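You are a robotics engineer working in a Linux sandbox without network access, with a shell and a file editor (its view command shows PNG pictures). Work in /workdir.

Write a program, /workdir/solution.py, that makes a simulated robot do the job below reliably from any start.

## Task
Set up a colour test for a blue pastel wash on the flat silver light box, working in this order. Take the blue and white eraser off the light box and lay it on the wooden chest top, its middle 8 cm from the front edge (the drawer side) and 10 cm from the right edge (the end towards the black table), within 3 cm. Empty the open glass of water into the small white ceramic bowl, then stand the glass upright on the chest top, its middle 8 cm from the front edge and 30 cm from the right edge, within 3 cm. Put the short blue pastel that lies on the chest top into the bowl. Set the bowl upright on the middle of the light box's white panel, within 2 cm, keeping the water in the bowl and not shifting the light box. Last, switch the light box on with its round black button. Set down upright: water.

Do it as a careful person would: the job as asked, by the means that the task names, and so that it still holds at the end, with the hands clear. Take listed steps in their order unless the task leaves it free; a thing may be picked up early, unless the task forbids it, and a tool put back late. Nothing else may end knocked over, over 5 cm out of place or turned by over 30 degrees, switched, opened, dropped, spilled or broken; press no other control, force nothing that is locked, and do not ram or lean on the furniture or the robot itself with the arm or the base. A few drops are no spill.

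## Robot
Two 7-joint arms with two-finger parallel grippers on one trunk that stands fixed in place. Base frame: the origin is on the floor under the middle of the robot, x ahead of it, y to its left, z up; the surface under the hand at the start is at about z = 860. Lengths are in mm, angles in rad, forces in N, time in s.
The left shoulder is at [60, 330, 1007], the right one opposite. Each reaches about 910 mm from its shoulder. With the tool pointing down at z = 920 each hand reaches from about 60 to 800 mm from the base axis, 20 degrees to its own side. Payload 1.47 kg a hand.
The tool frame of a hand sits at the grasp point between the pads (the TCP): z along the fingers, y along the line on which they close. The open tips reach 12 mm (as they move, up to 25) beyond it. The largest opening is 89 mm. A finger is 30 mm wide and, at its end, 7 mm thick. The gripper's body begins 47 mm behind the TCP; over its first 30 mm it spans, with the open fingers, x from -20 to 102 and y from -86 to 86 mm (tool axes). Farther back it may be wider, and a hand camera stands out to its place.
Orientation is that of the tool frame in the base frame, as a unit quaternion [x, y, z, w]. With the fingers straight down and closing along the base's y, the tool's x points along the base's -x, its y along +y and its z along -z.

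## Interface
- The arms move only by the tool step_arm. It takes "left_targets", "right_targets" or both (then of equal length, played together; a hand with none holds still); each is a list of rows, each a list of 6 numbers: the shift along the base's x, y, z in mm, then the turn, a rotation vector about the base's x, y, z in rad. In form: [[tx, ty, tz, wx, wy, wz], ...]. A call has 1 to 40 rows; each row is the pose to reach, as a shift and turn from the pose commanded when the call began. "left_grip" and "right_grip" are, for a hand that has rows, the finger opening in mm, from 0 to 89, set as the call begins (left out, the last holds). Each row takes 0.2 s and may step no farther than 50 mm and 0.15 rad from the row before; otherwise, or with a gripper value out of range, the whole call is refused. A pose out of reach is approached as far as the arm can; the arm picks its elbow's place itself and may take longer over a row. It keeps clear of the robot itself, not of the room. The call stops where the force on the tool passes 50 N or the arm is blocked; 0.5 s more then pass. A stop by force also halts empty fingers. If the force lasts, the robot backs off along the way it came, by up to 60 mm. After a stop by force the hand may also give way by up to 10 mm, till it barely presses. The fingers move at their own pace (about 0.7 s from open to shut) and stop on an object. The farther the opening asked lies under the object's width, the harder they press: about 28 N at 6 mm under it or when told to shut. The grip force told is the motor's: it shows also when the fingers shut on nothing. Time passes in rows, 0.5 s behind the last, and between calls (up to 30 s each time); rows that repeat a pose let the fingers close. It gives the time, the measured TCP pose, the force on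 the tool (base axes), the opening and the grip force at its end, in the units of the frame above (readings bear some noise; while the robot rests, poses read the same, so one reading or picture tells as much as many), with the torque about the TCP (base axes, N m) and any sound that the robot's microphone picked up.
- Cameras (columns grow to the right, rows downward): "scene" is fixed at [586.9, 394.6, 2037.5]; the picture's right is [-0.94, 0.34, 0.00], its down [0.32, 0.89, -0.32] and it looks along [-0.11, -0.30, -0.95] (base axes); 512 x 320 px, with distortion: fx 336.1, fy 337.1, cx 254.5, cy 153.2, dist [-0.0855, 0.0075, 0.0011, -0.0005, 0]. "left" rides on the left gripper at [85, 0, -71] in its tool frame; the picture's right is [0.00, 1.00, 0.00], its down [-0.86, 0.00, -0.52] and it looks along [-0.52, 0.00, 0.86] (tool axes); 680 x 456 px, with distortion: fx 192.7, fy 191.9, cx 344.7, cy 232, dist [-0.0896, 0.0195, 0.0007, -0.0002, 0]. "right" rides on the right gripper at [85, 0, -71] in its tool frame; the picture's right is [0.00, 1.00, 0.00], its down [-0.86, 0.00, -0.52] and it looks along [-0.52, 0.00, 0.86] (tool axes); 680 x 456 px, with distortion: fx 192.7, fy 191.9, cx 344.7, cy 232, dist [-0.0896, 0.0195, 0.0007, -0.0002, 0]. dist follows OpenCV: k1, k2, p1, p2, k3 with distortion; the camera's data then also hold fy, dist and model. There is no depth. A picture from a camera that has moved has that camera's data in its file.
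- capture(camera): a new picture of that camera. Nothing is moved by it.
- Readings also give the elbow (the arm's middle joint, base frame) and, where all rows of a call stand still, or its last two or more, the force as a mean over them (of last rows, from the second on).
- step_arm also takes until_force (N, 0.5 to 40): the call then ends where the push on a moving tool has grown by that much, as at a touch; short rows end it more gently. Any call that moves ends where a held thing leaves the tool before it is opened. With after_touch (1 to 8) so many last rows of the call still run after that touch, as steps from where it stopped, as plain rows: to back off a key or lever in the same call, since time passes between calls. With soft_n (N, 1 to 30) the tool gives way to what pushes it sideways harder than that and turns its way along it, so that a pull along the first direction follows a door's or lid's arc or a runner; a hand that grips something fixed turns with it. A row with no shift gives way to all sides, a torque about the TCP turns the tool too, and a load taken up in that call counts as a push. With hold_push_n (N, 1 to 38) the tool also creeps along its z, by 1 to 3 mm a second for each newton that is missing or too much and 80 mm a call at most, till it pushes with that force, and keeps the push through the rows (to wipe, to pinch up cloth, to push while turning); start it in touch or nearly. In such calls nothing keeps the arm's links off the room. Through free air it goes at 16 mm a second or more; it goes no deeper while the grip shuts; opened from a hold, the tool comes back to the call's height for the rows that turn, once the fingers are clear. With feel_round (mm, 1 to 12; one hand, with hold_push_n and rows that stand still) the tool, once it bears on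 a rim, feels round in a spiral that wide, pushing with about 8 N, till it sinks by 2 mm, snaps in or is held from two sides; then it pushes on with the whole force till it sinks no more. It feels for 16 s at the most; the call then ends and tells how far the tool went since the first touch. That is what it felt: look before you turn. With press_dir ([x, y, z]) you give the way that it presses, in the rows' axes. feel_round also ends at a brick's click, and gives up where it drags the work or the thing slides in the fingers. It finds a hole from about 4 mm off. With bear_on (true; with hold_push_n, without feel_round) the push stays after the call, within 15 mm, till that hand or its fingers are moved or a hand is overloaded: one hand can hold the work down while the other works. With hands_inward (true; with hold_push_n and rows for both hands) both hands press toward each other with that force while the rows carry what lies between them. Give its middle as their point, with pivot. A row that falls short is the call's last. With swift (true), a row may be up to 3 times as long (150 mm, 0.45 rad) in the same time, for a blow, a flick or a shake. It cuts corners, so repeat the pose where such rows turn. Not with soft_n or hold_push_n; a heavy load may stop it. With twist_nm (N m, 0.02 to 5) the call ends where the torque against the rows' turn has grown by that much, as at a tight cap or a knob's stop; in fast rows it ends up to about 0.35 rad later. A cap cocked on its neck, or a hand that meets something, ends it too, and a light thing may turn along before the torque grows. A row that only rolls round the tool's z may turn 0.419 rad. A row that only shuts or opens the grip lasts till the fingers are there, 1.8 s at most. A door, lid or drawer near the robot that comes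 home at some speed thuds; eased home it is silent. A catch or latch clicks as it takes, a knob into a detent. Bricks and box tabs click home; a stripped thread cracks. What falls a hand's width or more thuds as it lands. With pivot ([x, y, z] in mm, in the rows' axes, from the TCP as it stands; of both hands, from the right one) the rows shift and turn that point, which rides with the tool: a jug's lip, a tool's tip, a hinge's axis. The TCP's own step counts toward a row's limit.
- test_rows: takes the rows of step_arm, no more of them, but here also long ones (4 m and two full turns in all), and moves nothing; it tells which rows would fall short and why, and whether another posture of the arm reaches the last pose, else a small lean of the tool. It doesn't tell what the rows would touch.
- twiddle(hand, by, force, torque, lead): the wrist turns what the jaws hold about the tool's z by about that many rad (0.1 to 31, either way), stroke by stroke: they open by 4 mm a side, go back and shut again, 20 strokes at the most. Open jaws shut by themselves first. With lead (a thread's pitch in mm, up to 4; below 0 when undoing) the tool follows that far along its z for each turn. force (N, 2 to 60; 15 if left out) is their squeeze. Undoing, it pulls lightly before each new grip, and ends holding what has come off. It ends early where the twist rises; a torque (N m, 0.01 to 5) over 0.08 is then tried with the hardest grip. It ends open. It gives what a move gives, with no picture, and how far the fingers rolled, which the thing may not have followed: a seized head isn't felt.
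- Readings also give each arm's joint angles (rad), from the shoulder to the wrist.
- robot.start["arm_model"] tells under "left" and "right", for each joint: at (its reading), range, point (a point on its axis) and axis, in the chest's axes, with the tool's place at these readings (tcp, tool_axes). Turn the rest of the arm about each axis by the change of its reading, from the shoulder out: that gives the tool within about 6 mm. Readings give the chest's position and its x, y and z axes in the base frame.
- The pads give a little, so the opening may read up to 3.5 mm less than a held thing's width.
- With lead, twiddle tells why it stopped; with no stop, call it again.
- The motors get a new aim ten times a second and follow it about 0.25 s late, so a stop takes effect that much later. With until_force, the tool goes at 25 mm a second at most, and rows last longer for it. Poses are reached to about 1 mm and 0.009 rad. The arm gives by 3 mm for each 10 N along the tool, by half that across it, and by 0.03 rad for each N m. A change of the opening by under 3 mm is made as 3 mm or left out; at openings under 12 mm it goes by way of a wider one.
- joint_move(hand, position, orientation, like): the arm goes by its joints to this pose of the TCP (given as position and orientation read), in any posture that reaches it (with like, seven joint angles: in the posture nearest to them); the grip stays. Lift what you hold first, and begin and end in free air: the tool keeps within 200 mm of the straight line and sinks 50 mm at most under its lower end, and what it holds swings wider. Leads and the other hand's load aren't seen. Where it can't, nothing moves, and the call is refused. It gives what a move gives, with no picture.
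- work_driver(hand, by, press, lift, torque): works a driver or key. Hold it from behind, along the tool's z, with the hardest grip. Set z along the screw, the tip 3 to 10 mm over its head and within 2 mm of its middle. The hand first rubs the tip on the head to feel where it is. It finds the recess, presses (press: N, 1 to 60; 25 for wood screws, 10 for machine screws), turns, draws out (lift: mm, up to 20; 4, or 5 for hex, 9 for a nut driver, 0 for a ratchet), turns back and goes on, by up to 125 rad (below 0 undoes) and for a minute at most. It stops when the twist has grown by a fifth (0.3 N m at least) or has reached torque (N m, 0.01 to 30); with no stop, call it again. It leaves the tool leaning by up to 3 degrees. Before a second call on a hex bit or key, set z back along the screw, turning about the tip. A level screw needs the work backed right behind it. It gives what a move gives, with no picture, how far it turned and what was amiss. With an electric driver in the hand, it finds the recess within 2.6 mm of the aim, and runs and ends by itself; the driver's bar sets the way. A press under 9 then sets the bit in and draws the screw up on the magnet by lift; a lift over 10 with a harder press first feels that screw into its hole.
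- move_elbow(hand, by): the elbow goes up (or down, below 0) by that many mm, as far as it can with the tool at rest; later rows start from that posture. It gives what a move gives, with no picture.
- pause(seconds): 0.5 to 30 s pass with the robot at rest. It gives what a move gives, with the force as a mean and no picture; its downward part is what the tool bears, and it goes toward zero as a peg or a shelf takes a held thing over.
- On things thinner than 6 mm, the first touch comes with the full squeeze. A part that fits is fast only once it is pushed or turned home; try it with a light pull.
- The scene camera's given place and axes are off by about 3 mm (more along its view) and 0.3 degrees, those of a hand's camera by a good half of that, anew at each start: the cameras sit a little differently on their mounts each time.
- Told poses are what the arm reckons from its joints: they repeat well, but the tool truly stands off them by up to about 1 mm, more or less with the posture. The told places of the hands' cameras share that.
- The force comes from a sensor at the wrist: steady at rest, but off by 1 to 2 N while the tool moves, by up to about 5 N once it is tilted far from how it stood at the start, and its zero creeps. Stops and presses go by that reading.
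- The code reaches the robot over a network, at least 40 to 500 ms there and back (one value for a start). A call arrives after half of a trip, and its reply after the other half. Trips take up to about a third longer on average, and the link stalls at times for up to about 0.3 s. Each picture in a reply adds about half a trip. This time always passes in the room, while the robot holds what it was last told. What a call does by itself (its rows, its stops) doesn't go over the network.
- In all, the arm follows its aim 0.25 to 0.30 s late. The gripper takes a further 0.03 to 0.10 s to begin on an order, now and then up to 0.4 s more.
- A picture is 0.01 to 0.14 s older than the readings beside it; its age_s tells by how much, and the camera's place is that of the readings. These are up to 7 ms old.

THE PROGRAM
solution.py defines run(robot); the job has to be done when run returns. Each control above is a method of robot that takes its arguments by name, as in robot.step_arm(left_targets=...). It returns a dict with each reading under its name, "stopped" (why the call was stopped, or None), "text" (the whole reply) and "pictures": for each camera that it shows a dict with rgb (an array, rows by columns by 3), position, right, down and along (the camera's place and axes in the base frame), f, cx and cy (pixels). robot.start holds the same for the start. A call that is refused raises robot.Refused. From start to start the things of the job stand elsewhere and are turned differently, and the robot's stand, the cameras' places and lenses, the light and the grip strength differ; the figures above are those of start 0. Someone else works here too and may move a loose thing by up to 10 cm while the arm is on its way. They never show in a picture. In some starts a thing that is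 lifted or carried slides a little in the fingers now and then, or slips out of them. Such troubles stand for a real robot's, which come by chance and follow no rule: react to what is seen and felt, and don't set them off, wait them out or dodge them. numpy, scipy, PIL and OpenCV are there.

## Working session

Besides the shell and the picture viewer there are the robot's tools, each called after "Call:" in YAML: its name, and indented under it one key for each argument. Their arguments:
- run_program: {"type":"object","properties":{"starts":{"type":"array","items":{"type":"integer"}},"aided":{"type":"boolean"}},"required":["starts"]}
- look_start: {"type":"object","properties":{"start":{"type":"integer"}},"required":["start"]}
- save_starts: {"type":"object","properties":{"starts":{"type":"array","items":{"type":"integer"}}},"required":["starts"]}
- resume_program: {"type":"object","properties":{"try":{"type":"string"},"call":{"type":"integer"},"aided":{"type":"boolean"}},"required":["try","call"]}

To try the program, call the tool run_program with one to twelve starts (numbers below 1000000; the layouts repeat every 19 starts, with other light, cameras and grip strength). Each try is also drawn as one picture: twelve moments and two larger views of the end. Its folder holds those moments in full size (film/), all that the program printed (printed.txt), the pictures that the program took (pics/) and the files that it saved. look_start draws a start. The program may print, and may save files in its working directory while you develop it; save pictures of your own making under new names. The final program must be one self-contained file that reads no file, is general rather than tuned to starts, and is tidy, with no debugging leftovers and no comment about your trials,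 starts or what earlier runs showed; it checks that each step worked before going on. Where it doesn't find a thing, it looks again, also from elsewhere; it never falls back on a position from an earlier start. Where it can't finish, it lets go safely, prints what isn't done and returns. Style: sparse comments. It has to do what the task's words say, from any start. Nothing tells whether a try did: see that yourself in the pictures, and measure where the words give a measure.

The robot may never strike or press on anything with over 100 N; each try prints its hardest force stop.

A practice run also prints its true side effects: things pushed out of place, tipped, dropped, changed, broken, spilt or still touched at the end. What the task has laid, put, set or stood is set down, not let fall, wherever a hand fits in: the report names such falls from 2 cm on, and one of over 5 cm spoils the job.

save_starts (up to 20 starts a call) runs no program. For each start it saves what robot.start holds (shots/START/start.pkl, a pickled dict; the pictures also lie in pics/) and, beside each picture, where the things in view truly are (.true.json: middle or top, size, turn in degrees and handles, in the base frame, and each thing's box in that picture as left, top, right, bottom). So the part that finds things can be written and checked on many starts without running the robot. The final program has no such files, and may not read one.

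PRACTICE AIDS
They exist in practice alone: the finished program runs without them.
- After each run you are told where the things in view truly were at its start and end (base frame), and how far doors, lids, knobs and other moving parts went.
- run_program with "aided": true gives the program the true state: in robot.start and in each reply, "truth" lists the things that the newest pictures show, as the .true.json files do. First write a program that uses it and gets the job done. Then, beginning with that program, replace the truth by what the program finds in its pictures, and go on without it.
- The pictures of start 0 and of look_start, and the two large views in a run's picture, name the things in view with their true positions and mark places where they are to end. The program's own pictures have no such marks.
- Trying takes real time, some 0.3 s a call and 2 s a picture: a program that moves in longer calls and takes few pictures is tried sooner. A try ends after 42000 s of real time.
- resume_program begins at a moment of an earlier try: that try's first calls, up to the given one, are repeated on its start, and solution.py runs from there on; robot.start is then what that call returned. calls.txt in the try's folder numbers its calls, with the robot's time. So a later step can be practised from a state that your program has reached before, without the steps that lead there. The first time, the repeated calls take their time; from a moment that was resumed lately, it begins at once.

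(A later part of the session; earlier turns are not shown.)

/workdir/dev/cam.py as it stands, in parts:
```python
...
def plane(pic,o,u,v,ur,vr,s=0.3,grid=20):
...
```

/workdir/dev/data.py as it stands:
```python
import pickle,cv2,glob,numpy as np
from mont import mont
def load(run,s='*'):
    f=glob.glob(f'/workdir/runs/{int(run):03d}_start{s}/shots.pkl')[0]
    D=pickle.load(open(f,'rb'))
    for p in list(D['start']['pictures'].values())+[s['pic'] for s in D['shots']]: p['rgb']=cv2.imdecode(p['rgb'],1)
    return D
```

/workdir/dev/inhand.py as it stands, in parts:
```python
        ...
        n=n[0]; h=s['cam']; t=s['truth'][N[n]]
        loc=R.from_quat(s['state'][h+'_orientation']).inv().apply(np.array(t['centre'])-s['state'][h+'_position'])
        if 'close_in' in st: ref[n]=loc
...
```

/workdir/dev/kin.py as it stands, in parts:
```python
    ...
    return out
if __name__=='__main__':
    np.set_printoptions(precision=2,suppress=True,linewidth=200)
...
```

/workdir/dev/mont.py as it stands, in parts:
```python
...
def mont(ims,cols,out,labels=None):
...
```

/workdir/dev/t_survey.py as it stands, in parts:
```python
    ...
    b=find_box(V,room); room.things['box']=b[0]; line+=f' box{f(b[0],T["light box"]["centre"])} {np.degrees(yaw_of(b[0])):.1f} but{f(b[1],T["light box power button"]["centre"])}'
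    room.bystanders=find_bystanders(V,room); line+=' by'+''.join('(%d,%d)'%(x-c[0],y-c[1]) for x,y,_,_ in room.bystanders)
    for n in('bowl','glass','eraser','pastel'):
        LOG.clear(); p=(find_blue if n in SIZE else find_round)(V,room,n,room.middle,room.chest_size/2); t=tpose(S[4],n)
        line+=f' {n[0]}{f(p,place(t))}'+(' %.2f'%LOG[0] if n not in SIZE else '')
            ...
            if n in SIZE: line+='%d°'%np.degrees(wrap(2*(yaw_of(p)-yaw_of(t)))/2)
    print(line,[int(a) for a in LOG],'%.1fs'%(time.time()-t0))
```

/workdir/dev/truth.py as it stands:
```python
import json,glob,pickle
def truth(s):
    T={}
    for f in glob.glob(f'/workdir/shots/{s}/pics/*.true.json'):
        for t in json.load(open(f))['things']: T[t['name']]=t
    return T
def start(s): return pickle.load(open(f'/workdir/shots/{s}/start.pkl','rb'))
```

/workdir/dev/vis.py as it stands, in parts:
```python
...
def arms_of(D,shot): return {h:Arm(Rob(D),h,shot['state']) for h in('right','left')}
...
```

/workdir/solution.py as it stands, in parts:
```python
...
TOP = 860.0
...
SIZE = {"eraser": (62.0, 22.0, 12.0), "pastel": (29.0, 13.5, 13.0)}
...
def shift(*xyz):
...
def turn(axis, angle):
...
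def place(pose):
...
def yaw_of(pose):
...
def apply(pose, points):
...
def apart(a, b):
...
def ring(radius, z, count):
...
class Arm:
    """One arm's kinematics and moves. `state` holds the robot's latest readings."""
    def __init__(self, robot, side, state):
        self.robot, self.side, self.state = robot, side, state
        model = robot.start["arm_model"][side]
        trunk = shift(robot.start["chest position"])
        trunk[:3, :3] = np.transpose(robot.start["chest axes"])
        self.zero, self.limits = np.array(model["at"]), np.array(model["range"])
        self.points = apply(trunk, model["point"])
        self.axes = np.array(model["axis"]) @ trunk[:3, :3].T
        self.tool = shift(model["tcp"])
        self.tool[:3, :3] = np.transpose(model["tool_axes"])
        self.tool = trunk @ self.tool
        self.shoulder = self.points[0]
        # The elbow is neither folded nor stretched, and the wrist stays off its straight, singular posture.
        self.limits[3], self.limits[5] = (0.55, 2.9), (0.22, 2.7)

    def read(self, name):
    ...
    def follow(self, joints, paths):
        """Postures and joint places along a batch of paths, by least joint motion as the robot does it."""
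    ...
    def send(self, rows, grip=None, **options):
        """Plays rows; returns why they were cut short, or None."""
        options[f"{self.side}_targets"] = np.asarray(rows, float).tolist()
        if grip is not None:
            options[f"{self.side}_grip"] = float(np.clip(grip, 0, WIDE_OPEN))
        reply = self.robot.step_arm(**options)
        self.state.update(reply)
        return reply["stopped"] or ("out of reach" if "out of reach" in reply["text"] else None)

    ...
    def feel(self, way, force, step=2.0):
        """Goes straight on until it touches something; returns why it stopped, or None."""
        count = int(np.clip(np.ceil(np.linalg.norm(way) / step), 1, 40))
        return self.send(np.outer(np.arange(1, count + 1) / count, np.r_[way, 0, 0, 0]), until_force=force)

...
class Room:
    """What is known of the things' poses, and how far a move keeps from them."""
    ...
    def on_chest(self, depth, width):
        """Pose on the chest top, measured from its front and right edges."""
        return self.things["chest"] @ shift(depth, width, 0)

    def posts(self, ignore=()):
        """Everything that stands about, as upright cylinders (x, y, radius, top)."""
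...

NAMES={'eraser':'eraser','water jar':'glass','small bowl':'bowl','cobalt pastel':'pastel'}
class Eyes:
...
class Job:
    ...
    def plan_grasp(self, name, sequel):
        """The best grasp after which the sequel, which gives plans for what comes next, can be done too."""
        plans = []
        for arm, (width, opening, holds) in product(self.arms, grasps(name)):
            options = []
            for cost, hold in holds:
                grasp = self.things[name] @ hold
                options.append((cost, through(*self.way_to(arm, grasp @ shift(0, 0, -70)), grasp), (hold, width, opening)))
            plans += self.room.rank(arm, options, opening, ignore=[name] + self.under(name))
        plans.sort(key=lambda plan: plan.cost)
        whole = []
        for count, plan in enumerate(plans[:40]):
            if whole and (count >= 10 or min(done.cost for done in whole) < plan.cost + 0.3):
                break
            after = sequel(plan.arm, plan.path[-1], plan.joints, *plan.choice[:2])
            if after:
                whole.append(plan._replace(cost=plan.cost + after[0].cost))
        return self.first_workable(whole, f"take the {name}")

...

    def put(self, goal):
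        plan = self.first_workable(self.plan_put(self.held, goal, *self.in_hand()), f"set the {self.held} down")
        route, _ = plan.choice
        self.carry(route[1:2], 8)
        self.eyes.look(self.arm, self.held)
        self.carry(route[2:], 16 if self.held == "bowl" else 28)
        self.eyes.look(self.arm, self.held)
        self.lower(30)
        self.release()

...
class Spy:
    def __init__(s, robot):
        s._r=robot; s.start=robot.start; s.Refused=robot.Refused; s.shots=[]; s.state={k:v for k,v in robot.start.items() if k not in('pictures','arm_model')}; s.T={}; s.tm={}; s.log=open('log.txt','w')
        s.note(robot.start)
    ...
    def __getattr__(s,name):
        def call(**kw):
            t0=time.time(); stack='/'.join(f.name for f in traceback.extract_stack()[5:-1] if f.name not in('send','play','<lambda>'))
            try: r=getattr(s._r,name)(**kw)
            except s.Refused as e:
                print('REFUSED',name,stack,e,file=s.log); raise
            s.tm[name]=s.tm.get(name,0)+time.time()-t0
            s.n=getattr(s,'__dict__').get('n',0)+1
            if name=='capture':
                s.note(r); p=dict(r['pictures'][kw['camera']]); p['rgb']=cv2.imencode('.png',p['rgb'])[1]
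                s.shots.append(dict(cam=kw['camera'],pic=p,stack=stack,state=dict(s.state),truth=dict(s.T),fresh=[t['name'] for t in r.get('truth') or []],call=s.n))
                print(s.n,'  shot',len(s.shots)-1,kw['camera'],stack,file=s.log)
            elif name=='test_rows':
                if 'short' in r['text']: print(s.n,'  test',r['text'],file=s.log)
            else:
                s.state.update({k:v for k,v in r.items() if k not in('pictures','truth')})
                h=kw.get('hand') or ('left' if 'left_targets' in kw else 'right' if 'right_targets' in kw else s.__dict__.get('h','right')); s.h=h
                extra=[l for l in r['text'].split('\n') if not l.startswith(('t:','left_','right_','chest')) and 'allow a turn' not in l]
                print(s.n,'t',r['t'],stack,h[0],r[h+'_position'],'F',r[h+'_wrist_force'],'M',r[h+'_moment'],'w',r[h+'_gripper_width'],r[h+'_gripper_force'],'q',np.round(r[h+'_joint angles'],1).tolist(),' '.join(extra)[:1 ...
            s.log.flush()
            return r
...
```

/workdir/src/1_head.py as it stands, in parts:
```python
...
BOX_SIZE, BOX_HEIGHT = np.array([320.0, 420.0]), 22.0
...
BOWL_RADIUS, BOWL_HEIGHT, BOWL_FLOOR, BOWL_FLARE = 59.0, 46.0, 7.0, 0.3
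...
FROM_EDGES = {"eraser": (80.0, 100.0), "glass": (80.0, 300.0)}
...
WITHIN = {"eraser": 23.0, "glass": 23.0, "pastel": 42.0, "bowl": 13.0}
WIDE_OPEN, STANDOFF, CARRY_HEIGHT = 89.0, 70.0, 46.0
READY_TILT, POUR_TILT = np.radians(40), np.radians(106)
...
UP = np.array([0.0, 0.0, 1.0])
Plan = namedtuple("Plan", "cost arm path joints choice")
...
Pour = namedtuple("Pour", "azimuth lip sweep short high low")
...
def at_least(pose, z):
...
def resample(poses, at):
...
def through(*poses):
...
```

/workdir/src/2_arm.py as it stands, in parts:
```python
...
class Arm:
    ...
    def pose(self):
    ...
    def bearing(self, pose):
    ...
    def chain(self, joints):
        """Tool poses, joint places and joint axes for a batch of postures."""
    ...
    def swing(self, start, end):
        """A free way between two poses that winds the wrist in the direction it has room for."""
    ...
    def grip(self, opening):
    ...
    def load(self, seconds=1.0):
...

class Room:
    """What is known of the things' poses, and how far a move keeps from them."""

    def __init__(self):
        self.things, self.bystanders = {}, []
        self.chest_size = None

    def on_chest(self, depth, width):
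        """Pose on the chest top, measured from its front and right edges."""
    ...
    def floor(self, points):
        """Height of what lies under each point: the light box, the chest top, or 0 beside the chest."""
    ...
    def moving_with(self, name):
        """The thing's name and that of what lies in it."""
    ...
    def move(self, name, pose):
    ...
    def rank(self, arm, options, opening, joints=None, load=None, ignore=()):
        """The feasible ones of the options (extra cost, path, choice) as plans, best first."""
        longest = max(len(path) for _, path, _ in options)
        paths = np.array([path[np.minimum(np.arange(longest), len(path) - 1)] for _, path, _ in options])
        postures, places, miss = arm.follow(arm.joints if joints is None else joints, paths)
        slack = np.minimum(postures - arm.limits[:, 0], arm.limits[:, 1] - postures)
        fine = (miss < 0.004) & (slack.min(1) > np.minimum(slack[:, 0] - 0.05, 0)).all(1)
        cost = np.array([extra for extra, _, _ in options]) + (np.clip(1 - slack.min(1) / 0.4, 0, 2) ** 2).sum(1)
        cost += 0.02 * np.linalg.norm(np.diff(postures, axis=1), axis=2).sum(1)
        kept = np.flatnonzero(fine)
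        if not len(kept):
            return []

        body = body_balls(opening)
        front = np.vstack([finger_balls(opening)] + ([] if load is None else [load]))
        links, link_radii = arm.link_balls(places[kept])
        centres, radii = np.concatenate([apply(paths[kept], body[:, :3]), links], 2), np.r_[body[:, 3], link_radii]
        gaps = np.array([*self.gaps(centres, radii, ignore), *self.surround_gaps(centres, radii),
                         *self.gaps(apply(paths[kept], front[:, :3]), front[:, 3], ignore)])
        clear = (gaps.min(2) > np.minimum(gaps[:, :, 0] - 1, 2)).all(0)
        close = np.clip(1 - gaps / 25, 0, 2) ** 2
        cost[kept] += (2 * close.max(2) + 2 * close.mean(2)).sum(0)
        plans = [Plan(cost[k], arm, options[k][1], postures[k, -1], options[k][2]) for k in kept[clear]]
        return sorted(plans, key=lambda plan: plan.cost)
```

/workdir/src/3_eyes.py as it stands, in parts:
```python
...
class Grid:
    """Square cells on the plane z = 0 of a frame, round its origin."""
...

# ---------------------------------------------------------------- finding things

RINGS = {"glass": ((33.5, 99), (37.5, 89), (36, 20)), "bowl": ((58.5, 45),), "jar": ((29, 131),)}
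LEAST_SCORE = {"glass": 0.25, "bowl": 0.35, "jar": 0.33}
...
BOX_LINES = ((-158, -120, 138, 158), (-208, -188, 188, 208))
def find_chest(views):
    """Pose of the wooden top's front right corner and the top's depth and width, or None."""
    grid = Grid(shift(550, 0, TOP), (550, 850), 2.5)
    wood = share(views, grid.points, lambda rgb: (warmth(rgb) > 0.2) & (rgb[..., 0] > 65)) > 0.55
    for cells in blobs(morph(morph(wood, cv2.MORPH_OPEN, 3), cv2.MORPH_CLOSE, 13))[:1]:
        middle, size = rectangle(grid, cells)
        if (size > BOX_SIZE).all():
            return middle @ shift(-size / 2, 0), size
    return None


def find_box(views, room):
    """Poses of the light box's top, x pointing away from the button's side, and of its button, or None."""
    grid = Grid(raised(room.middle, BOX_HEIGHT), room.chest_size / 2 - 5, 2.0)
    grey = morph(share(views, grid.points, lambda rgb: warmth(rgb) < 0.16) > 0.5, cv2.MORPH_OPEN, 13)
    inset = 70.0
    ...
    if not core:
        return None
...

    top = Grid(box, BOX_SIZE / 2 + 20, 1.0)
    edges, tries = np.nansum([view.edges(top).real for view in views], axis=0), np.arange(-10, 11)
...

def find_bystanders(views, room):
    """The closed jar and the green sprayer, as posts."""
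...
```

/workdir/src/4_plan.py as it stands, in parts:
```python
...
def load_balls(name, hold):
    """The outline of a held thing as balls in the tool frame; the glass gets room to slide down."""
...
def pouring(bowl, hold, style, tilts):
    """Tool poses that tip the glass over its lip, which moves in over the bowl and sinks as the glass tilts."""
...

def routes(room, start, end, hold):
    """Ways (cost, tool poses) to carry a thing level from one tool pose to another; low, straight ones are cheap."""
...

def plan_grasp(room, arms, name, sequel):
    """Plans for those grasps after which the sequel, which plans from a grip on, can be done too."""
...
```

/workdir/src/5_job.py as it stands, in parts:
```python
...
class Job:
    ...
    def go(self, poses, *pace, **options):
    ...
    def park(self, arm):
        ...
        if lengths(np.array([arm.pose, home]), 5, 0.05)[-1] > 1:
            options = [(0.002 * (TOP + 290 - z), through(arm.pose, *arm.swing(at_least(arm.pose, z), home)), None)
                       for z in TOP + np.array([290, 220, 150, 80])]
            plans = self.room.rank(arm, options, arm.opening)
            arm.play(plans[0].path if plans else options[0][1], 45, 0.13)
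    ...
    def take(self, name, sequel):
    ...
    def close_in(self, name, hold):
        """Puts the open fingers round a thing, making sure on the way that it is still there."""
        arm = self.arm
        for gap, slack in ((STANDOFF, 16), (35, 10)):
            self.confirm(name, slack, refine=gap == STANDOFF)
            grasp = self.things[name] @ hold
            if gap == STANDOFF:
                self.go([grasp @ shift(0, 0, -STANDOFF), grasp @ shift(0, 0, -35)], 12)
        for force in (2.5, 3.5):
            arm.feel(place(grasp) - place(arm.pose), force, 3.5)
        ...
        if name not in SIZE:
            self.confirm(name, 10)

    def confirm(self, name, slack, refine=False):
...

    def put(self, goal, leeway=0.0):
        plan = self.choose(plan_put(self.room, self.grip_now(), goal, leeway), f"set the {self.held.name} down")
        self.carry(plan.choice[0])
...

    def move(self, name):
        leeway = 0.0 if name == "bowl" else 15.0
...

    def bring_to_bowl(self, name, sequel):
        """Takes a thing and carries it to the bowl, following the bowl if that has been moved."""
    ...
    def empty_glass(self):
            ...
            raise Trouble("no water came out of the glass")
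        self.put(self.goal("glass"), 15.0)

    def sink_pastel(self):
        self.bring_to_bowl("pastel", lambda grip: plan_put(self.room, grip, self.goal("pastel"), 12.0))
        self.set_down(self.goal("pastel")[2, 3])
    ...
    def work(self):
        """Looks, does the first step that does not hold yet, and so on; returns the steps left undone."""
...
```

```bash
cd /workdir; cat > build.sh <<'E'
#!/bin/sh
cd /workdir; cat src/[1-5]_*.py $1 > solution.py; python -m pyflakes solution.py 2>/dev/null; python -c "import ast;ast.parse(open('solution.py').read())"; wc -l solution.py
E
chmod +x build.sh; cat > dev/mock.py <<'E'
import sys,glob,time,io,contextlib
from truth import truth,start
exec(''.join(open(f).read() for f in sorted(glob.glob('/workdir/src/[1-5]_*.py'))))
class Mock:
    class Refused(Exception): pass
    def __init__(s,k,seed=None):
        s.start=start(k); s.st={a:b for a,b in s.start.items() if a not in('pictures','arm_model')}; s.A={h:Arm(s,h,s.st) for h in('left','right')}
        T=truth(k); P=lambda n,z,y=1:shift(*T[n]['centre'][:2],z)@turn('z',y*np.radians(T[n]['yaw']))
        c=shift(np.array(T['chest top']['top'])+[-264,-430,0]); s.room=r=Room(); r.chest_size=np.array([525.,860])
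        r.things.update(chest=c,box=c@shift(210,610,22),button=c@shift(70,445,24),glass=P('water jar',860,0),bowl=P('small bowl',860,0),pastel=P('cobalt pastel',860),eraser=c@shift(199,610,22)@turn('z',-1.57))
        r.bystanders=[Post(*place(r.on_chest(380,230))[:2],38,992),Post(*place(r.on_chest(386,85))[:2],54,1086)]
        s.rng=np.random.default_rng(seed); s.held=None; s.n=0; s.notes=[]; s.mover=None; s.bias=s.rng.normal(0,1.5,2)
    def displace(s,n):
        r=s.room; rad={'glass':38,'bowl':60,'pastel':15,'eraser':33}[n]
        for _ in range(200):
            a=s.rng.uniform(0,7); p=shift(s.rng.uniform(30,100)*np.array([np.cos(a),np.sin(a)]),0)@r.things[n]
            if (r.floor(apply(p,ring(rad+GAP,0,16)))==p[2,3]).all() and all(np.hypot(q.x-p[0,3],q.y-p[1,3])>rad+q.radius+GAP for q in r.posts(r.moving_with(n))):
                r.move(n,p); s.notes.append(f'MOVED {n} to {np.round(place(p)-place(r.things["chest"]))[:2]}'); return
    def setpose(s,h,P,q):
        s.st[h+'_position']=place(P).tolist(); s.st[h+'_orientation']=Rotation.from_matrix(P[:3,:3]).as_quat().tolist(); s.st[h+'_joint angles']=list(q)
    def reply(s,stop=None): s.n+=1; return dict(s.st,stopped=stop,text='')
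    def step_arm(s,**k):
        h='left' if 'left_targets' in k else 'right'; A=s.A[h]; R=np.array(k[h+'_targets']); P0=A.pose; J=s.job; stop=None
        assert len(R)<=40 and np.linalg.norm(np.diff(np.vstack([0*R[0],R])[:,:3],axis=0),axis=1).max()<=50
        rr=Rotation.from_rotvec(np.vstack([0*R[0],R])[:,3:]); assert (rr[1:]*rr[:-1].inv()).magnitude().max()<=.15
        P=np.tile(P0,(len(R),1,1)); P[:,:3,3]+=R[:,:3]; P[:,:3,:3]=Rotation.from_rotvec(R[:,3:]).as_matrix()@P0[:3,:3]
        if 'until_force' in k and J.held: P=P[:-6]; stop='touch'
        q,_,m=A.follow(A.joints,P[None]); q=q[0]
        if m[0]>.005 or (q<A.limits[:,0]-.08).any() or (q>A.limits[:,1]+.08).any(): s.notes.append(f'LIMIT {sys._getframe(3).f_code.co_name}/{sys._getframe(4).f_code.co_name} miss {m[0]:.3f} J{np.flatnonzero(((q<A.limits[:,0])|(q>A.limits[:,1])).any(0))+1}')
        s.setpose(h,P[-1],q[-1])
        if J.held: e=P[-1]@np.linalg.inv(J.held.hold); s.room.move(J.held.name,shift(place(e))@turn('z',yaw_of(e)))
        if h+'_grip' in k:
            g=k[h+'_grip']; shut=sys._getframe(3).f_code.co_name=='take'
            s.st[h+'_gripper_width']=(g+9 if g else 6) if shut else g; s.st[h+'_gripper_force']=25*shut
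        return s.reply(stop)
    def joint_move(s,hand,position,orientation,like):
        P=shift(position); P[:3,:3]=Rotation.from_quat(orientation).as_matrix(); s.setpose(hand,P,s.A[hand].follow(np.array(like),np.array([[P]*4]))[0][0,-1]); return s.reply()
    def test_rows(s,**k): return dict(text='')
    def pause(s,seconds): s.st['left_mean force']=s.st['right_mean force']=[0,0,0]; return s.reply()
class MJ(Job):
    def view(s,*a,**k): return None
    def check_glass(s): pass
    def spot(s,n,views,reach=None):
        M=s.robot
        if reach and M.mover==n: M.mover=None; M.displace(n)
        p=shift(M.bias+M.rng.normal(0,1,2),0)@M.room.things[n]; p[2,3]=M.room.floor(place(p)[None])[0]
        if n not in SIZE: p[:3,:3]=s.things[n][:3,:3] if reach else np.eye(3)
        if reach and apart(p,s.things[n])>reach: return False
        s.room.move(n,p); return True
    def choose(s,plans,what):
        p=Job.choose(plans,what); c=p.choice
        s.robot.notes.append(f'{what.split()[0][:4]}:{p.arm.side[0]}{p.cost:.1f}'+(f'/w{c[1]:.0f},{c[2]:.0f},{np.arccos(-c[0][2,2]):.1f}' if 'take' in what else f'/z{(c[0][1]@np.linalg.inv(s.held.hold))[2,3]-TOP:.0f}' if s.held else '')+(f',{c[1].short}' if s.held and c[1] else ''))
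        return p
GAP=10
def trial(k,seed,mover=None):
    global find_chest,find_box,find_bystanders,water_tint,glow
    M=Mock(k,seed); M.job=J=MJ(M); M.mover=mover; T=M.room.things; g=iter([0,1])
    find_chest=lambda v:(shift(M.bias,0)@T['chest'],M.room.chest_size); find_box=lambda v,r:(shift(M.bias,0)@T['box'],T['button']); find_bystanders=lambda v,r:M.room.bystanders
    water_tint=lambda *a:1; glow=lambda *a:next(g)
    t=time.time(); o=io.StringIO()
    with contextlib.redirect_stdout(o): u=J.work()
    return u,f'{k} {seed} {"FAIL" if u else "ok"} {time.time()-t:.0f}s n{M.n} '+' '.join(M.notes)+' '+' '.join(dict.fromkeys(x.split(': ')[-1] for x in o.getvalue().splitlines()))
if __name__=='__main__':
    for k in eval(sys.argv[1]): print(trial(k,0)[1],flush=True)
E
cd dev; export OMP_NUM_THREADS=1 OPENBLAS_NUM_THREADS=1; (timeout 570 python mock.py 'range(0,19,2)' > m0.txt 2>&1 &  timeout 570 python mock.py 'range(1,19,2)' > m1.txt 2>&1; wait); cat m0.txt m1.txt | cut -c1-420
```

```text
0 0 ok 80s n90 take:l2.4/w22,42,0.0 set:l2.4/z46 take:r0.9/w74,89,1.0 brin:r0.8/z46,78 set:r0.2/z46 take:r2.8/w14,34,0.0 brin:r2.7/z86 take:l2.0/w5,26,0.3 set:l2.0/z46 reac:l0.0 
2 0 ok 90s n90 take:l2.1/w22,42,0.0 set:l2.1/z46 take:r1.0/w74,89,1.0 brin:r0.9/z46,78 set:r0.2/z46 take:r2.9/w14,34,0.0 brin:r2.9/z86 take:l2.1/w5,26,0.3 set:l2.0/z46 reac:l0.0 
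4 0 ok 71s n89 take:l2.1/w22,42,0.0 set:l2.1/z46 LIMIT park/survey miss 0.443 J[4 6] take:r0.8/w74,89,1.0 brin:r0.7/z46,78 set:r0.2/z46 take:l3.0/w14,34,0.2 brin:l2.9/z86 take:l2.1/w5,26,0.3 set:l2.1/z46 reac:r0.0 
6 0 ok 79s n90 take:l2.1/w22,42,0.0 set:l2.1/z46 LIMIT park/survey miss 0.041 J[4] take:r2.2/w74,89,1.0 brin:r2.1/z46,78 set:r0.2/z46 take:r4.2/w14,34,0.4 brin:r3.2/z86 take:l2.0/w5,26,0.3 set:l2.0/z46 reac:l0.0 
8 0 ok 79s n89 take:l2.1/w22,42,0.0 set:l2.1/z46 take:r0.6/w74,89,1.0 brin:r0.6/z46,78 set:r0.2/z46 take:l3.6/w14,34,0.4 brin:l3.0/z86 take:l2.0/w5,26,0.3 set:l2.0/z46 reac:l0.0 
10 0 ok 58s n90 take:l2.1/w22,42,0.0 set:l2.1/z46 take:r0.7/w74,89,1.0 brin:r0.6/z46,78 set:r0.2/z46 take:r10.4/w14,26,0.6 brin:r6.2/z86 take:l2.1/w5,26,0.3 set:l2.0/z46 reac:l0.0 
12 0 ok 60s n90 take:l2.1/w22,42,0.0 set:l2.1/z46 take:r0.7/w74,89,1.0 brin:r0.6/z46,78 set:r0.2/z46 take:r3.4/w14,34,0.2 brin:r3.0/z86 take:r2.1/w5,26,0.3 set:r2.1/z46 reac:l0.0 
14 0 ok 33s n89 take:l2.1/w22,42,0.0 set:l2.1/z46 LIMIT park/survey miss 0.045 J[4] take:r0.7/w74,89,1.0 brin:r0.6/z46,78 set:r0.2/z46 take:r7.4/w29,49,0.2 brin:r4.9/z86 take:l2.1/w5,26,0.3 set:l2.0/z46 reac:l0.0 
1 0 ok 39s n89 take:l2.3/w22,42,0.0 set:l2.2/z46 take:r0.9/w74,89,1.0 brin:r0.9/z46,78 set:r2.5/z86 take:l6.4/w14,34,0.4 brin:l4.7/z86 take:l2.1/w5,26,0.3 set:l2.0/z46 reac:l0.0 
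3 0 ok 91s n89 take:l2.4/w22,42,0.0 set:l2.3/z46 LIMIT park/survey miss 0.412 J[4 6] take:r0.7/w74,89,1.0 brin:r0.6/z46,78 set:r0.2/z46 take:r2.8/w14,34,0.0 brin:r2.8/z86 take:l2.1/w5,26,0.3 set:l2.0/z46 reac:l0.0 
5 0 ok 44s n90 take:l2.1/w22,42,0.0 set:l2.1/z46 take:r2.3/w74,89,1.0 brin:r2.2/z86,78 set:r0.2/z46 take:r2.9/w14,34,0.0 brin:r2.8/z86 take:l2.1/w5,26,0.3 set:l2.0/z46 reac:r0.1 
7 0 ok 64s n90 take:l3.9/w22,42,0.0 set:l3.9/z86 take:l2.0/w74,89,1.0 brin:l2.0/z46,78 set:l0.2/z46 take:r3.5/w14,34,0.2 brin:r3.2/z86 take:l2.1/w5,26,0.3 set:l2.1/z46 reac:r0.0 
9 0 ok 56s n89 take:l4.1/w22,42,0.0 set:l4.1/z46 take:r0.6/w74,89,1.0 brin:r0.6/z46,78 set:r0.2/z46 take:l3.9/w14,34,0.4 brin:l3.1/z86 take:r2.1/w5,26,0.3 set:r2.1/z46 reac:l0.0 
11 0 ok 78s n90 take:l3.3/w22,42,0.0 set:l3.2/z46 LIMIT park/survey miss 0.383 J[4 6] take:r2.0/w74,89,1.0 brin:r2.0/z46,78 set:r1.4/z46 take:r6.1/w29,49,0.0 brin:r3.9/z86 take:l2.2/w5,26,0.3 set:l2.2/z46 reac:l0.0 
13 0 ok 36s n88 take:l3.5/w22,42,0.2 set:l3.3/z46 take:r2.3/w74,89,1.0 brin:r1.5/z46,78 set:r0.2/z46 take:r3.2/w14,34,0.0 brin:r2.8/z86 take:l2.2/w5,26,0.3 set:l2.2/z46 reac:l0.0 
15 0 ok 42s n90 take:l2.3/w22,42,0.0 set:l2.2/z46 take:r1.0/w74,89,1.0 brin:r0.9/z46,78 set:r0.2/z46 take:r4.8/w14,34,0.4 brin:r3.6/z86 take:l2.0/w5,26,0.3 set:l2.0/z46 reac:r0.1 
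17 0 ok 61s n89 take:l2.3/w22,42,0.0 set:l2.3/z46 take:r1.2/w74,89,1.0 brin:r0.9/z46,78 set:r0.2/z46 take:l3.8/w14,34,0.4 brin:l3.1/z86 take:r2.1/w5,26,0.3 set:r2.1/z46 reac:l0.0 
```

```bash
cd /workdir; python - <<'E'
p='/workdir/src/4_plan.py'; s=open(p).read()
a=s.index('def routes'); b=s.index('def plan_grasp')
s=s[:a]+'''def routes(room, grip, end, height):
    """Ways (cost, tool poses) to carry a thing level, at a height, to a tool pose; straight ones over the top are cheap."""
    first, last = np.array([grip.pose, end]) @ np.linalg.inv(grip.hold)
    ends = np.array([at_least(first, TOP + height), at_least(last, TOP + height)])
    middle = resample(ends, [0.5])[0]
    far = apart(first, last) > 60
    if far:
        middle[2, 3] = TOP + height
    for aside in (0, 45, -45, 100, -100, 150, -150) if far else (0,):
        via = shift(aside * np.cross(UP, place(last) - place(first)) / max(apart(first, last), 1)) @ middle
        overhang = place(np.linalg.inv(room.things["chest"]) @ np.array([via, last]))[:, :2].min() < 35
        yield abs(aside) / 400 + 2 * overhang, [pose @ grip.hold for pose in (first, ends[0], via, ends[1], last)]


def plan_carry(room, grip, ends):
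    """Plans that bring a held thing to one of the ends (cost, tool poses to finish with, choice), low if it can be."""
    plans = []
    for dear, height in ((0, CARRY_HEIGHT), (1.5, 86), (3, 125), (4, 170)):
        if plans and plans[0].cost < dear + 2.5:
            break
        options = [(dear + cost + extra, through(*route, *poses[1:]), (route, choice))
                   for cost, poses, choice in ends for extra, route in routes(room, grip, poses[0], height)]
        plans = cheapest(plans + room.rank(grip.arm, options, min(grip.width + 16, WIDE_OPEN), grip.joints,
                                           load_balls(grip.name, grip.hold), room.moving_with(grip.name)))
    return plans


def plan_put(room, grip, goal):
    """Plans to set a held thing down at the goal, turned in any way."""
    facing = yaw_of(grip.pose @ np.linalg.inv(grip.hold))
    heights = (BOWL_HEIGHT + 14, 4) if grip.name == "pastel" else (4,)
    return plan_carry(room, grip, [
        (0.1 * abs(by), [shift(place(goal) + height * UP) @ turn("z", facing + by) @ grip.hold for height in heights], None)
        for by in np.linspace(-2.1, 2.1, 15)])


def plan_pour(room, grip):
    """Plans to pour, straight ahead if that can be done, else over a lip to one side or with a sweep."""
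    facing = np.arctan2(grip.pose[1, 2], grip.pose[0, 2])

    def plans(dear, twists, low):
        ends = []
        for by, twist, (cost, *begin) in product(np.linspace(-1.2, 1.2, 9), twists, ((0, 78, 100), (1, 16, 142))):
            style = Pour(facing + by, *twist, *begin, low)
            ends.append((dear + cost, pouring(room.things["bowl"], grip.hold, style, np.linspace(0, POUR_TILT, 12)), style))
        return plan_carry(room, grip, ends)

    return (plans(0, [(0, 0)], 18)
            or plans(1.5, [(0, 0), (0, 0.8), (0, -0.8), (0.6, 0), (-0.6, 0), (0.6, 1.6), (-0.6, -1.6)], 28))


'''+s[b:]
s=s.replace('sorted(plans, key=lambda plan: plan.cost)','cheapest(plans)')
open(p,'w').write(s)

p='/workdir/src/2_arm.py'; s=open(p).read()
s=s.replace('''        plans = [Plan(cost[k], arm, options[k][1], postures[k, -1], options[k][2]) for k in kept[clear]]
        return sorted(plans, key=lambda plan: plan.cost)''','''        return cheapest(Plan(cost[k], arm, options[k][1], postures[k, -1], options[k][2]) for k in kept[clear])''')
s=s.replace('''class Room:''','''def cheapest(plans):
    return sorted(plans, key=lambda plan: plan.cost)


class Room:''')
open(p,'w').write(s)

p='/workdir/src/5_job.py'; s=open(p).read()
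s=s.replace('sorted(plans, key=lambda plan: plan.cost)','cheapest(plans)')
s=s.replace('''            options = [(0.002 * (TOP + 290 - z), through(arm.pose, *arm.swing(at_least(arm.pose, z), home)), None)
                       for z in TOP + np.array([290, 220, 150, 80])]
''','''            options = []
            for height, inward in product((290, 220, 150, 80), (0, 50, 110)):
                clear = shift(turn("z", arm.bearing(arm.pose))[:3, 0] * -inward) @ at_least(arm.pose, TOP + height)
                options.append(((inward - height) / 500, through(arm.pose, *arm.swing(clear, home)), None))
''')
a=s.index('    def move(self, name):'); b=s.index('    def bring_to_bowl')
s=s[:a]+'''    def aim(self, name):
        """The goal, or a spot just beside it that leaves the fingers more room at the things still to be taken."""
        goal = self.goal(name)
        if name not in FROM_EDGES:
            return goal
        spots = [shift(offset) @ goal for offset in np.vstack([ring(0, 0, 1), ring(7, 0, 12), ring(13, 0, 12)])]
        return min(spots, key=lambda spot: sum(max(0.0, room - apart(spot, self.things[other])) ** 2
                                               for other, room in ROOM_FOR[name].items() if other in self.things))

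    def move(self, name):
        self.take(name, lambda grip: plan_put(self.room, grip, self.aim(name)))
        self.put(self.aim(name))

'''+s[b:]
s=s.replace('self.put(self.goal("glass"), 15.0)','self.put(self.aim("glass"))').replace('self.goal("pastel"), 12.0)','self.goal("pastel"))')
s=s.replace('def put(self, goal, leeway=0.0)','def put(self, goal)').replace('goal, leeway), f"set','goal), f"set')
a=s.index('        arm = self.arm\n        for gap, slack'); b=s.index('        for force in (2.5, 3.5)')
s=s[:a]+'''        arm = self.arm
        self.confirm(name, 16, refine=True)
        grasp = self.things[name] @ hold
        self.go([grasp @ shift(0, 0, -STANDOFF), grasp @ shift(0, 0, -STANDOFF / 2)], 12)
        self.confirm(name, 11)
'''+s[b:]
s=s.replace('self.confirm(name, 10)','self.confirm(name, 11)')
open(p,'w').write(s)

p='/workdir/src/1_head.py'; s=open(p).read()
s=s.replace('''WIDE_OPEN,''','''ROOM_FOR = {"eraser": {"pastel": 75.0, "bowl": 105.0}, "glass": {"pastel": 115.0, "bowl": 125.0}}
WIDE_OPEN,''')
open(p,'w').write(s)

p='/workdir/src/3_eyes.py'; s=open(p).read()
a=s.index('    top = Grid(box, BOX_SIZE / 2 + 20'); b=s.index('def find_bystanders')
s=s[:a].rstrip('\n')+'''
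    return snap(views, box, BOX_SIZE, BOX_LINES), button


'''+s[b:]
s=s.replace('''            return middle @ shift(-size / 2, 0), size''','''            corner = -np.round(size / 2).astype(int)
            return snap(views, middle, size, corner[:, None]) @ shift(corner, 0), size''')
s=s.replace('''

# ---------------------------------------------------------------- finding things''','''

def snap(views, middle, size, lines):
    """Shifts a rectangle a little, so that the lines at these distances along its x and its y lie on edges."""
    grid, tries = Grid(middle, size / 2 + 15, 1.0), np.arange(-9, 10)
    edges = sum(np.nan_to_num(view.edges(grid).real) for view in views)
    return middle @ shift([tries[profile[centre + tries[:, None] + distances].sum(1).argmax()]
                           for profile, centre, distances in zip((edges.sum(1), -edges.sum(0)), grid.middle, lines)], 0)


# ---------------------------------------------------------------- finding things''')
open(p,'w').write(s)
E
cd dev; sed -i 's/LOG.clear(); //; s/+(. %.2f.%LOG\[0\] if n not in SIZE else ..)//; s/\[int(a) for a in LOG\],//; s/for x,y,_,_ in/for x,y,*_ in/' t_survey.py; python t_survey.py; export OMP_NUM_THREADS=1 OPENBLAS_NUM_THREADS=1; (timeout 400 python mock.py '(10,14,4)' > m0.txt 2>&1 &  timeout 400 python mock.py '(11,16,18)' > m1.txt 2>&1; wait); cat m0.txt m1.txt | cut -c1-420
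```

```text
 1 chest(6,2)[522. 862.] 0.0 box(2,2) 0.0 but(4,0) by(381,229)(385,85) b(3,2) g(2,2) e(4,5)0° p(3,2)0° 2.8s
 2 chest(5,3)[520. 855.] 0.0 box(0,0) 0.0 but(1,2) by(379,232)(383,88) b(2,2) g(2,1) e(0,4)0° p(1,3)0° 2.6s
 3 chest(6,4)[520. 852.] 0.0 box(0,-4) 0.0 but(2,0) by(378,232)(386,86) b(2,2) g(2,0) e(1,0)1° p(1,0)-1° 2.6s
 4 rough(4,-1) chest(4,-2)[520. 858.] 0.0 box(-2,-5) 0.0 but(0,-2) by(377,229)(383,83) b(1,-2) g(1,-2) e(0,-1)1° p(0,-1)-3° 3.4s
 5 rough(7,2) chest(7,2)[522. 860.] 0.0 box(4,0) 0.0 but(4,2) by(380,230)(386,84) b(4,2) g(4,2) e(3,4)0° p(3,2)-1° 3.4s
 6 rough(5,2) chest(4,2)[528. 865.] 0.0 box(0,0) 0.0 but(2,0) by(380,230)(386,84) b(1,1) g(0,0) e(1,5)2° p(1,1)-2° 3.3s
 7 rough(4,0) chest(4,2)[520. 860.] 0.0 box(0,1) 0.0 but(0,1) by(377,230)(385,84) b(1,2) g(-1,2) e(1,5)3° p(-1,1)0° 3.2s
 8 rough(2,-2) chest(10,-2)[526. 855.] 0.4 box(2,-4) 0.4 but(4,-3) by(381,228)(386,84) b(5,0) g(3,0) e(3,0)0° p(3,-1)0° 3.2s
 9 rough(4,0) chest(4,0)[530. 860.] 0.0 box(0,0) 0.0 but(2,1) by(379,230)(387,82) b(2,1) g(1,0) e(1,4)0° p(0,0)2° 3.3s
11 rough(4,1) chest(6,-1)[532. 868.] 0.0 box(4,0) 0.0 but(4,2) by(384,229)(388,81) b(2,0) g(4,0) e(5,5)0° p(2,-1)1° 3.3s
12 rough(6,0) chest(6,2)[525. 855.] 0.0 box(1,-2) 0.0 but(3,0) by(379,231)(387,83) b(4,0) g(2,0) e(2,2)0° p(2,1)2° 3.4s
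13 rough(5,2) chest(6,3)[530. 862.] 0.0 box(2,2) 0.0 but(2,3) by(380,232)(386,84) b(2,4) g(1,2) e(3,7)0° p(2,3)-2° 3.6s
15 rough(5,2) chest(3,2)[535. 855.] 0.0 box(-2,-1) 0.0 but(0,0) by(376,231)(384,87) b(1,1) g(0,2) e(-2,2)2° p(-1,0)-1° 3.4s
16 rough(5,3) chest(4,3)[532. 872.] 0.0 box(1,4) 0.0 but(1,5) by(382,233)(388,85) b(2,4) g(0,2) e(2,11)0° p(1,3)-1° 3.5s
17 rough(6,1) chest(5,-1)[530. 868.] 0.0 box(2,1) 0.0 but(2,2) by(382,231)(388,81) b(2,0) g(1,-2) e(3,6)0° p(3,0)-2° 3.5s
10 0 ok 18s n90 take:l2.2/w22,42,0.0 set:l2.1/z46 take:r0.4/w74,89,1.0 brin:r0.4/z46,78 set:r0.2/z46 take:r7.4/w14,26,0.2 brin:r3.9/z46 take:l1.8/w5,26,0.3 set:l1.8/z46 reac:l0.0 
14 0 ok 11s n89 take:l2.2/w22,42,0.0 set:l2.1/z46 LIMIT park/survey miss 0.045 J[4] take:r0.4/w74,89,1.0 brin:r0.4/z46,78 set:r0.2/z46 take:r5.5/w29,49,0.2 brin:r3.0/z46 take:l1.8/w5,26,0.3 set:l1.7/z46 reac:l0.0 
4 0 ok 19s n89 take:l2.2/w22,42,0.0 set:l2.1/z46 LIMIT park/survey miss 0.443 J[4 6] take:r0.5/w74,89,1.0 brin:r0.5/z46,78 set:r0.2/z46 take:l1.6/w14,34,0.2 brin:l1.5/z46 take:r1.9/w5,26,0.3 set:r1.9/z46 reac:r0.0 
11 0 ok 26s n89 take:l2.5/w22,42,0.0 set:l2.5/z46 LIMIT park/survey miss 0.282 J[4] take:l1.9/w74,89,1.0 brin:l1.9/z46,78 set:l0.3/z46 take:r5.0/w29,49,0.2 brin:r2.6/z46 take:l1.9/w5,26,0.3 set:l2.0/z46 reac:l0.0 
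16 0 ok 11s n89 take:l3.5/w22,42,0.2 set:l3.3/z46 take:l0.4/w74,89,1.0 brin:l0.3/z46,78 set:l0.3/z46 take:r5.0/w14,34,0.6 brin:r3.0/z46 take:l1.9/w5,26,0.3 set:l1.9/z46 reac:l0.0 
18 0 ok 26s n89 take:l3.2/w22,42,0.0 set:l3.1/z46 take:r0.4/w74,89,1.0 brin:r0.3/z46,78 set:r0.2/z46 take:r1.7/w14,34,0.2 brin:r1.5/z46 take:l1.8/w5,26,0.3 set:l1.8/z46 reac:l0.0 
```

```bash
cd /workdir/dev; export OMP_NUM_THREADS=1 OPENBLAS_NUM_THREADS=1; python - <<'E'
from mock import *
np.set_printoptions(precision=2,suppress=True,linewidth=200)
old=Mock.step_arm
def sa(s,**k):
    h='left' if 'left_targets' in k else 'right'; A=s.A[h]; p,q=A.pose,A.joints; n=len(s.notes); r=old(s,**k)
    if len(s.notes)>n: print(h,place(p),q,'->',place(A.pose),A.joints,np.array(k[h+'_targets'])[::3,:3].round().tolist()); print(A.limits.T); raise SystemExit
    return r
Mock.step_arm=sa
for k in (4,14):
    try: 
        import mock; mock.contextlib=type('x',(),{'redirect_stdout':staticmethod(lambda o:contextlib.nullcontext())}); trial(k,0)
    except SystemExit: pass
E
```

```text
Trying to lay the eraser on the chest top: the fingers missed the eraser.
Trying to lay the eraser on the chest top: the fingers missed the eraser.
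Trying to lay the eraser on the chest top: the fingers missed the eraser.
Trying to lay the eraser on the chest top: the fingers missed the eraser.
Trying to lay the eraser on the chest top: the fingers missed the eraser.
Trying to lay the eraser on the chest top: the fingers missed the eraser.
Trying to lay the eraser on the chest top: the fingers missed the eraser.
Trying to lay the eraser on the chest top: the fingers missed the eraser.
Trying to lay the eraser on the chest top: the fingers missed the eraser.
Trying to lay the eraser on the chest top: the fingers missed the eraser.
Trying to lay the eraser on the chest top: the fingers missed the eraser.
Trying to lay the eraser on the chest top: the fingers missed the eraser.
```

```bash
cd /workdir/dev; export OMP_NUM_THREADS=1 OPENBLAS_NUM_THREADS=1; sed 's/^        s.setpose(h,P\[-1\],q\[-1\])/        if m[0]>.005: print(h,place(P0).round(),A.joints.round(2),place(P)[::3].round().tolist(),q[::3,3].round(2),A.limits.T,file=sys.stderr); raise SystemExit\n&/' mock.py > mock2.py; python mock2.py '(4,)'; python mock2.py '(14,)'; rm mock2.py
```

```text
left [ 300. -270.  957.] [ 1.08  0.66  0.18  1.15 -0.11  1.34 -0.32] [[300.0, -270.0, 968.0], [300.0, -270.0, 1069.0], [299.0, -218.0, 1162.0], [297.0, -86.0, 1192.0], [295.0, 45.0, 1222.0], [292.0, 177.0, 1252.0], [290.0, 297.0, 1279.0]] [ 1.12  0.47  0.15 -0.56 -0.9  -1.05 -1.08] [[-3.05433 -2.02458 -3.05433  0.55    -3.05433  0.22    -3.05433]
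 [ 3.05433  2.05949  3.05433  2.9      3.05433  2.7      3.05433]]
left [ 350. -220.  957.] [ 1.18  0.54 -0.14  1.33  0.07  1.27 -0.53] [[350.0, -220.0, 968.0], [350.0, -220.0, 1069.0], [345.0, -168.0, 1163.0], [330.0, -38.0, 1195.0], [316.0, 92.0, 1228.0], [302.0, 222.0, 1260.0], [291.0, 319.0, 1284.0]] [1.3  0.92 0.82 1.46 1.74 1.85 1.84] [[-3.05433 -2.02458 -3.05433  0.55    -3.05433  0.22    -3.05433]
 [ 3.05433  2.05949  3.05433  2.9      3.05433  2.7      3.05433]]
```

```bash
cd /workdir/dev; export OMP_NUM_THREADS=1 OPENBLAS_NUM_THREADS=1; python - <<'E'
from mock import *
old=Room.rank
def rank(s,arm,options,*a,**k):
    r=old(s,arm,options,*a,**k)
    if sys._getframe(1).f_code.co_name=='park' and arm.pose[2,3]<1000:
        print(len(r),[round(p.cost,2) for p in r],file=sys.stderr)
        for c,p,_ in options:
            q,pl,m=arm.follow(arm.joints,p[None]); print(c,m.round(4),q[0].min(0).round(2),q[0].max(0).round(2),file=sys.stderr)
        raise SystemExit
    return r
Room.rank=rank; trial(4,0)
E
```

```text
0 []
-0.58 [0.3274] [ 0.25  0.66 -0.15 -1.08 -0.58  1.34 -0.36] [ 1.25  1.1   0.2   1.15 -0.02  3.04 -0.1 ]
-0.48 [0.0018] [ 0.66 -0.9  -0.16  0.56 -0.34  1.34 -0.34] [ 1.13  0.66  0.18  1.88 -0.08  1.92  0.39]
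-0.36 [0.] [ 0.6  -0.89 -0.15  1.15 -0.3   1.34 -0.35] [ 1.08  0.66  0.2   1.89 -0.05  1.79  0.36]
-0.44 [0.2179] [ 0.65 -0.89 -0.16  0.46 -0.33  1.34 -0.35] [ 1.15  0.84  0.18  1.93 -0.1   1.84  0.39]
-0.34 [0.] [ 0.62 -0.89 -0.16  1.09 -0.32  1.34 -0.34] [ 1.08  0.66  0.19  1.94 -0.07  1.8   0.37]
-0.22 [0.] [ 0.57 -0.89 -0.14  1.15 -0.29  1.34 -0.35] [ 1.08  0.66  0.2   1.97 -0.04  1.78  0.34]
-0.3 [0.] [ 0.65 -0.89 -0.16  0.97 -0.33  1.34 -0.33] [ 1.09  0.68  0.18  2.01 -0.09  1.8   0.39]
-0.2 [0.] [ 0.6  -0.89 -0.15  1.15 -0.31  1.33 -0.33] [ 1.08  0.66  0.19  2.04 -0.07  1.79  0.36]
-0.08 [0.] [ 0.55 -0.88 -0.14  1.15 -0.28  1.27 -0.35] [ 1.08  0.66  0.2   2.08 -0.04  1.78  0.33]
-0.16 [0.] [ 0.64 -0.89 -0.16  1.15 -0.33  1.25 -0.32] [ 1.08  0.66  0.18  2.08 -0.09  1.8   0.38]
-0.06 [0.] [ 0.59 -0.89 -0.15  1.15 -0.3   1.2  -0.33] [ 1.08  0.66  0.19  2.11 -0.08  1.79  0.36]
0.06 [0.] [ 0.54 -0.89 -0.14  1.15 -0.28  1.13 -0.34] [ 1.08  0.66  0.2   2.17 -0.05  1.78  0.32]
```

```bash
cd /workdir/dev; python - <<'E'
from vis import *
from cam import plane
import re
D=load(8,4); S=D['shots']
ims=[plane(S[k]['pic'],(775,0,0),(0,1,0),(0,0,-1),(300,700),(-1250,-800),1.0,50) for k in(1,3,5)]
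mont([np.clip((i-60.)*2,0,255) for i in ims],3,'a.png')
A=arms_of(D,S[0])['left']
for l in open('../runs/008_start4/log.txt'):
    if ' l [' in l and 'park' in l:
        q=np.array(eval(re.search(r'q (\[.*?\])',l)[1])); print(l[:50],q,A.chain(q[None])[1][0,3].round())
E
```

```text
3 t 13.6 survey/park l [290.2, 329.9, 1286.6] F [0 [ 0.  -0.9 -0.   1.9 -0.   1.7  0. ] [-137.  330. 1230.]
4 t 14.5 survey/park l [289.6, 330.2, 1286.6] F [0 [ 0.  -0.9 -0.   1.9 -0.   1.7  0. ] [-137.  330. 1230.]
17 t 30.6 park l [289.4, 330.7, 1287.4] F [0.1, -0 [ 0.  -0.9 -0.   1.9 -0.   1.7  0. ] [-137.  330. 1230.]
18 t 31.6 park l [290.3, 330.0, 1286.9] F [-0.3, - [ 0.  -0.9 -0.   1.9 -0.   1.7  0. ] [-137.  330. 1230.]
36 t 63.2 park l [299.1, -268.7, 1072.7] F [0.2, - [ 1.1  0.8  0.2  0.5 -0.2  1.8 -0.3] [ 162.  106. 1174.]
37 t 65.9 park l [289.3, 330.1, 1286.4] F [0.3, -1 [ 0.  -0.9  0.   1.9 -0.   1.7  0. ] [-137.  330. 1230.]
88 t 193.9 park l [289.7, 330.2, 1286.3] F [0.3, - [-0.1 -0.9  0.   1.9  0.1  1.7 -0.1] [-136.  310. 1230.]
89 t 194.9 park l [289.7, 330.4, 1286.4] F [0.1, - [-0.  -0.9  0.   1.9  0.   1.7 -0. ] [-137.  330. 1230.]
107 t 231.7 park l [289.8, 329.9, 1286.5] F [0.3,  [-0.5 -0.9  0.1  1.9  0.3  1.8 -0.3] [-111.  231. 1230.]
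108 t 233.1 park l [290.2, 329.6, 1286.6] F [-0.1, [ 0.  -0.9  0.   1.9 -0.   1.7  0. ] [-137.  330. 1230.]
```

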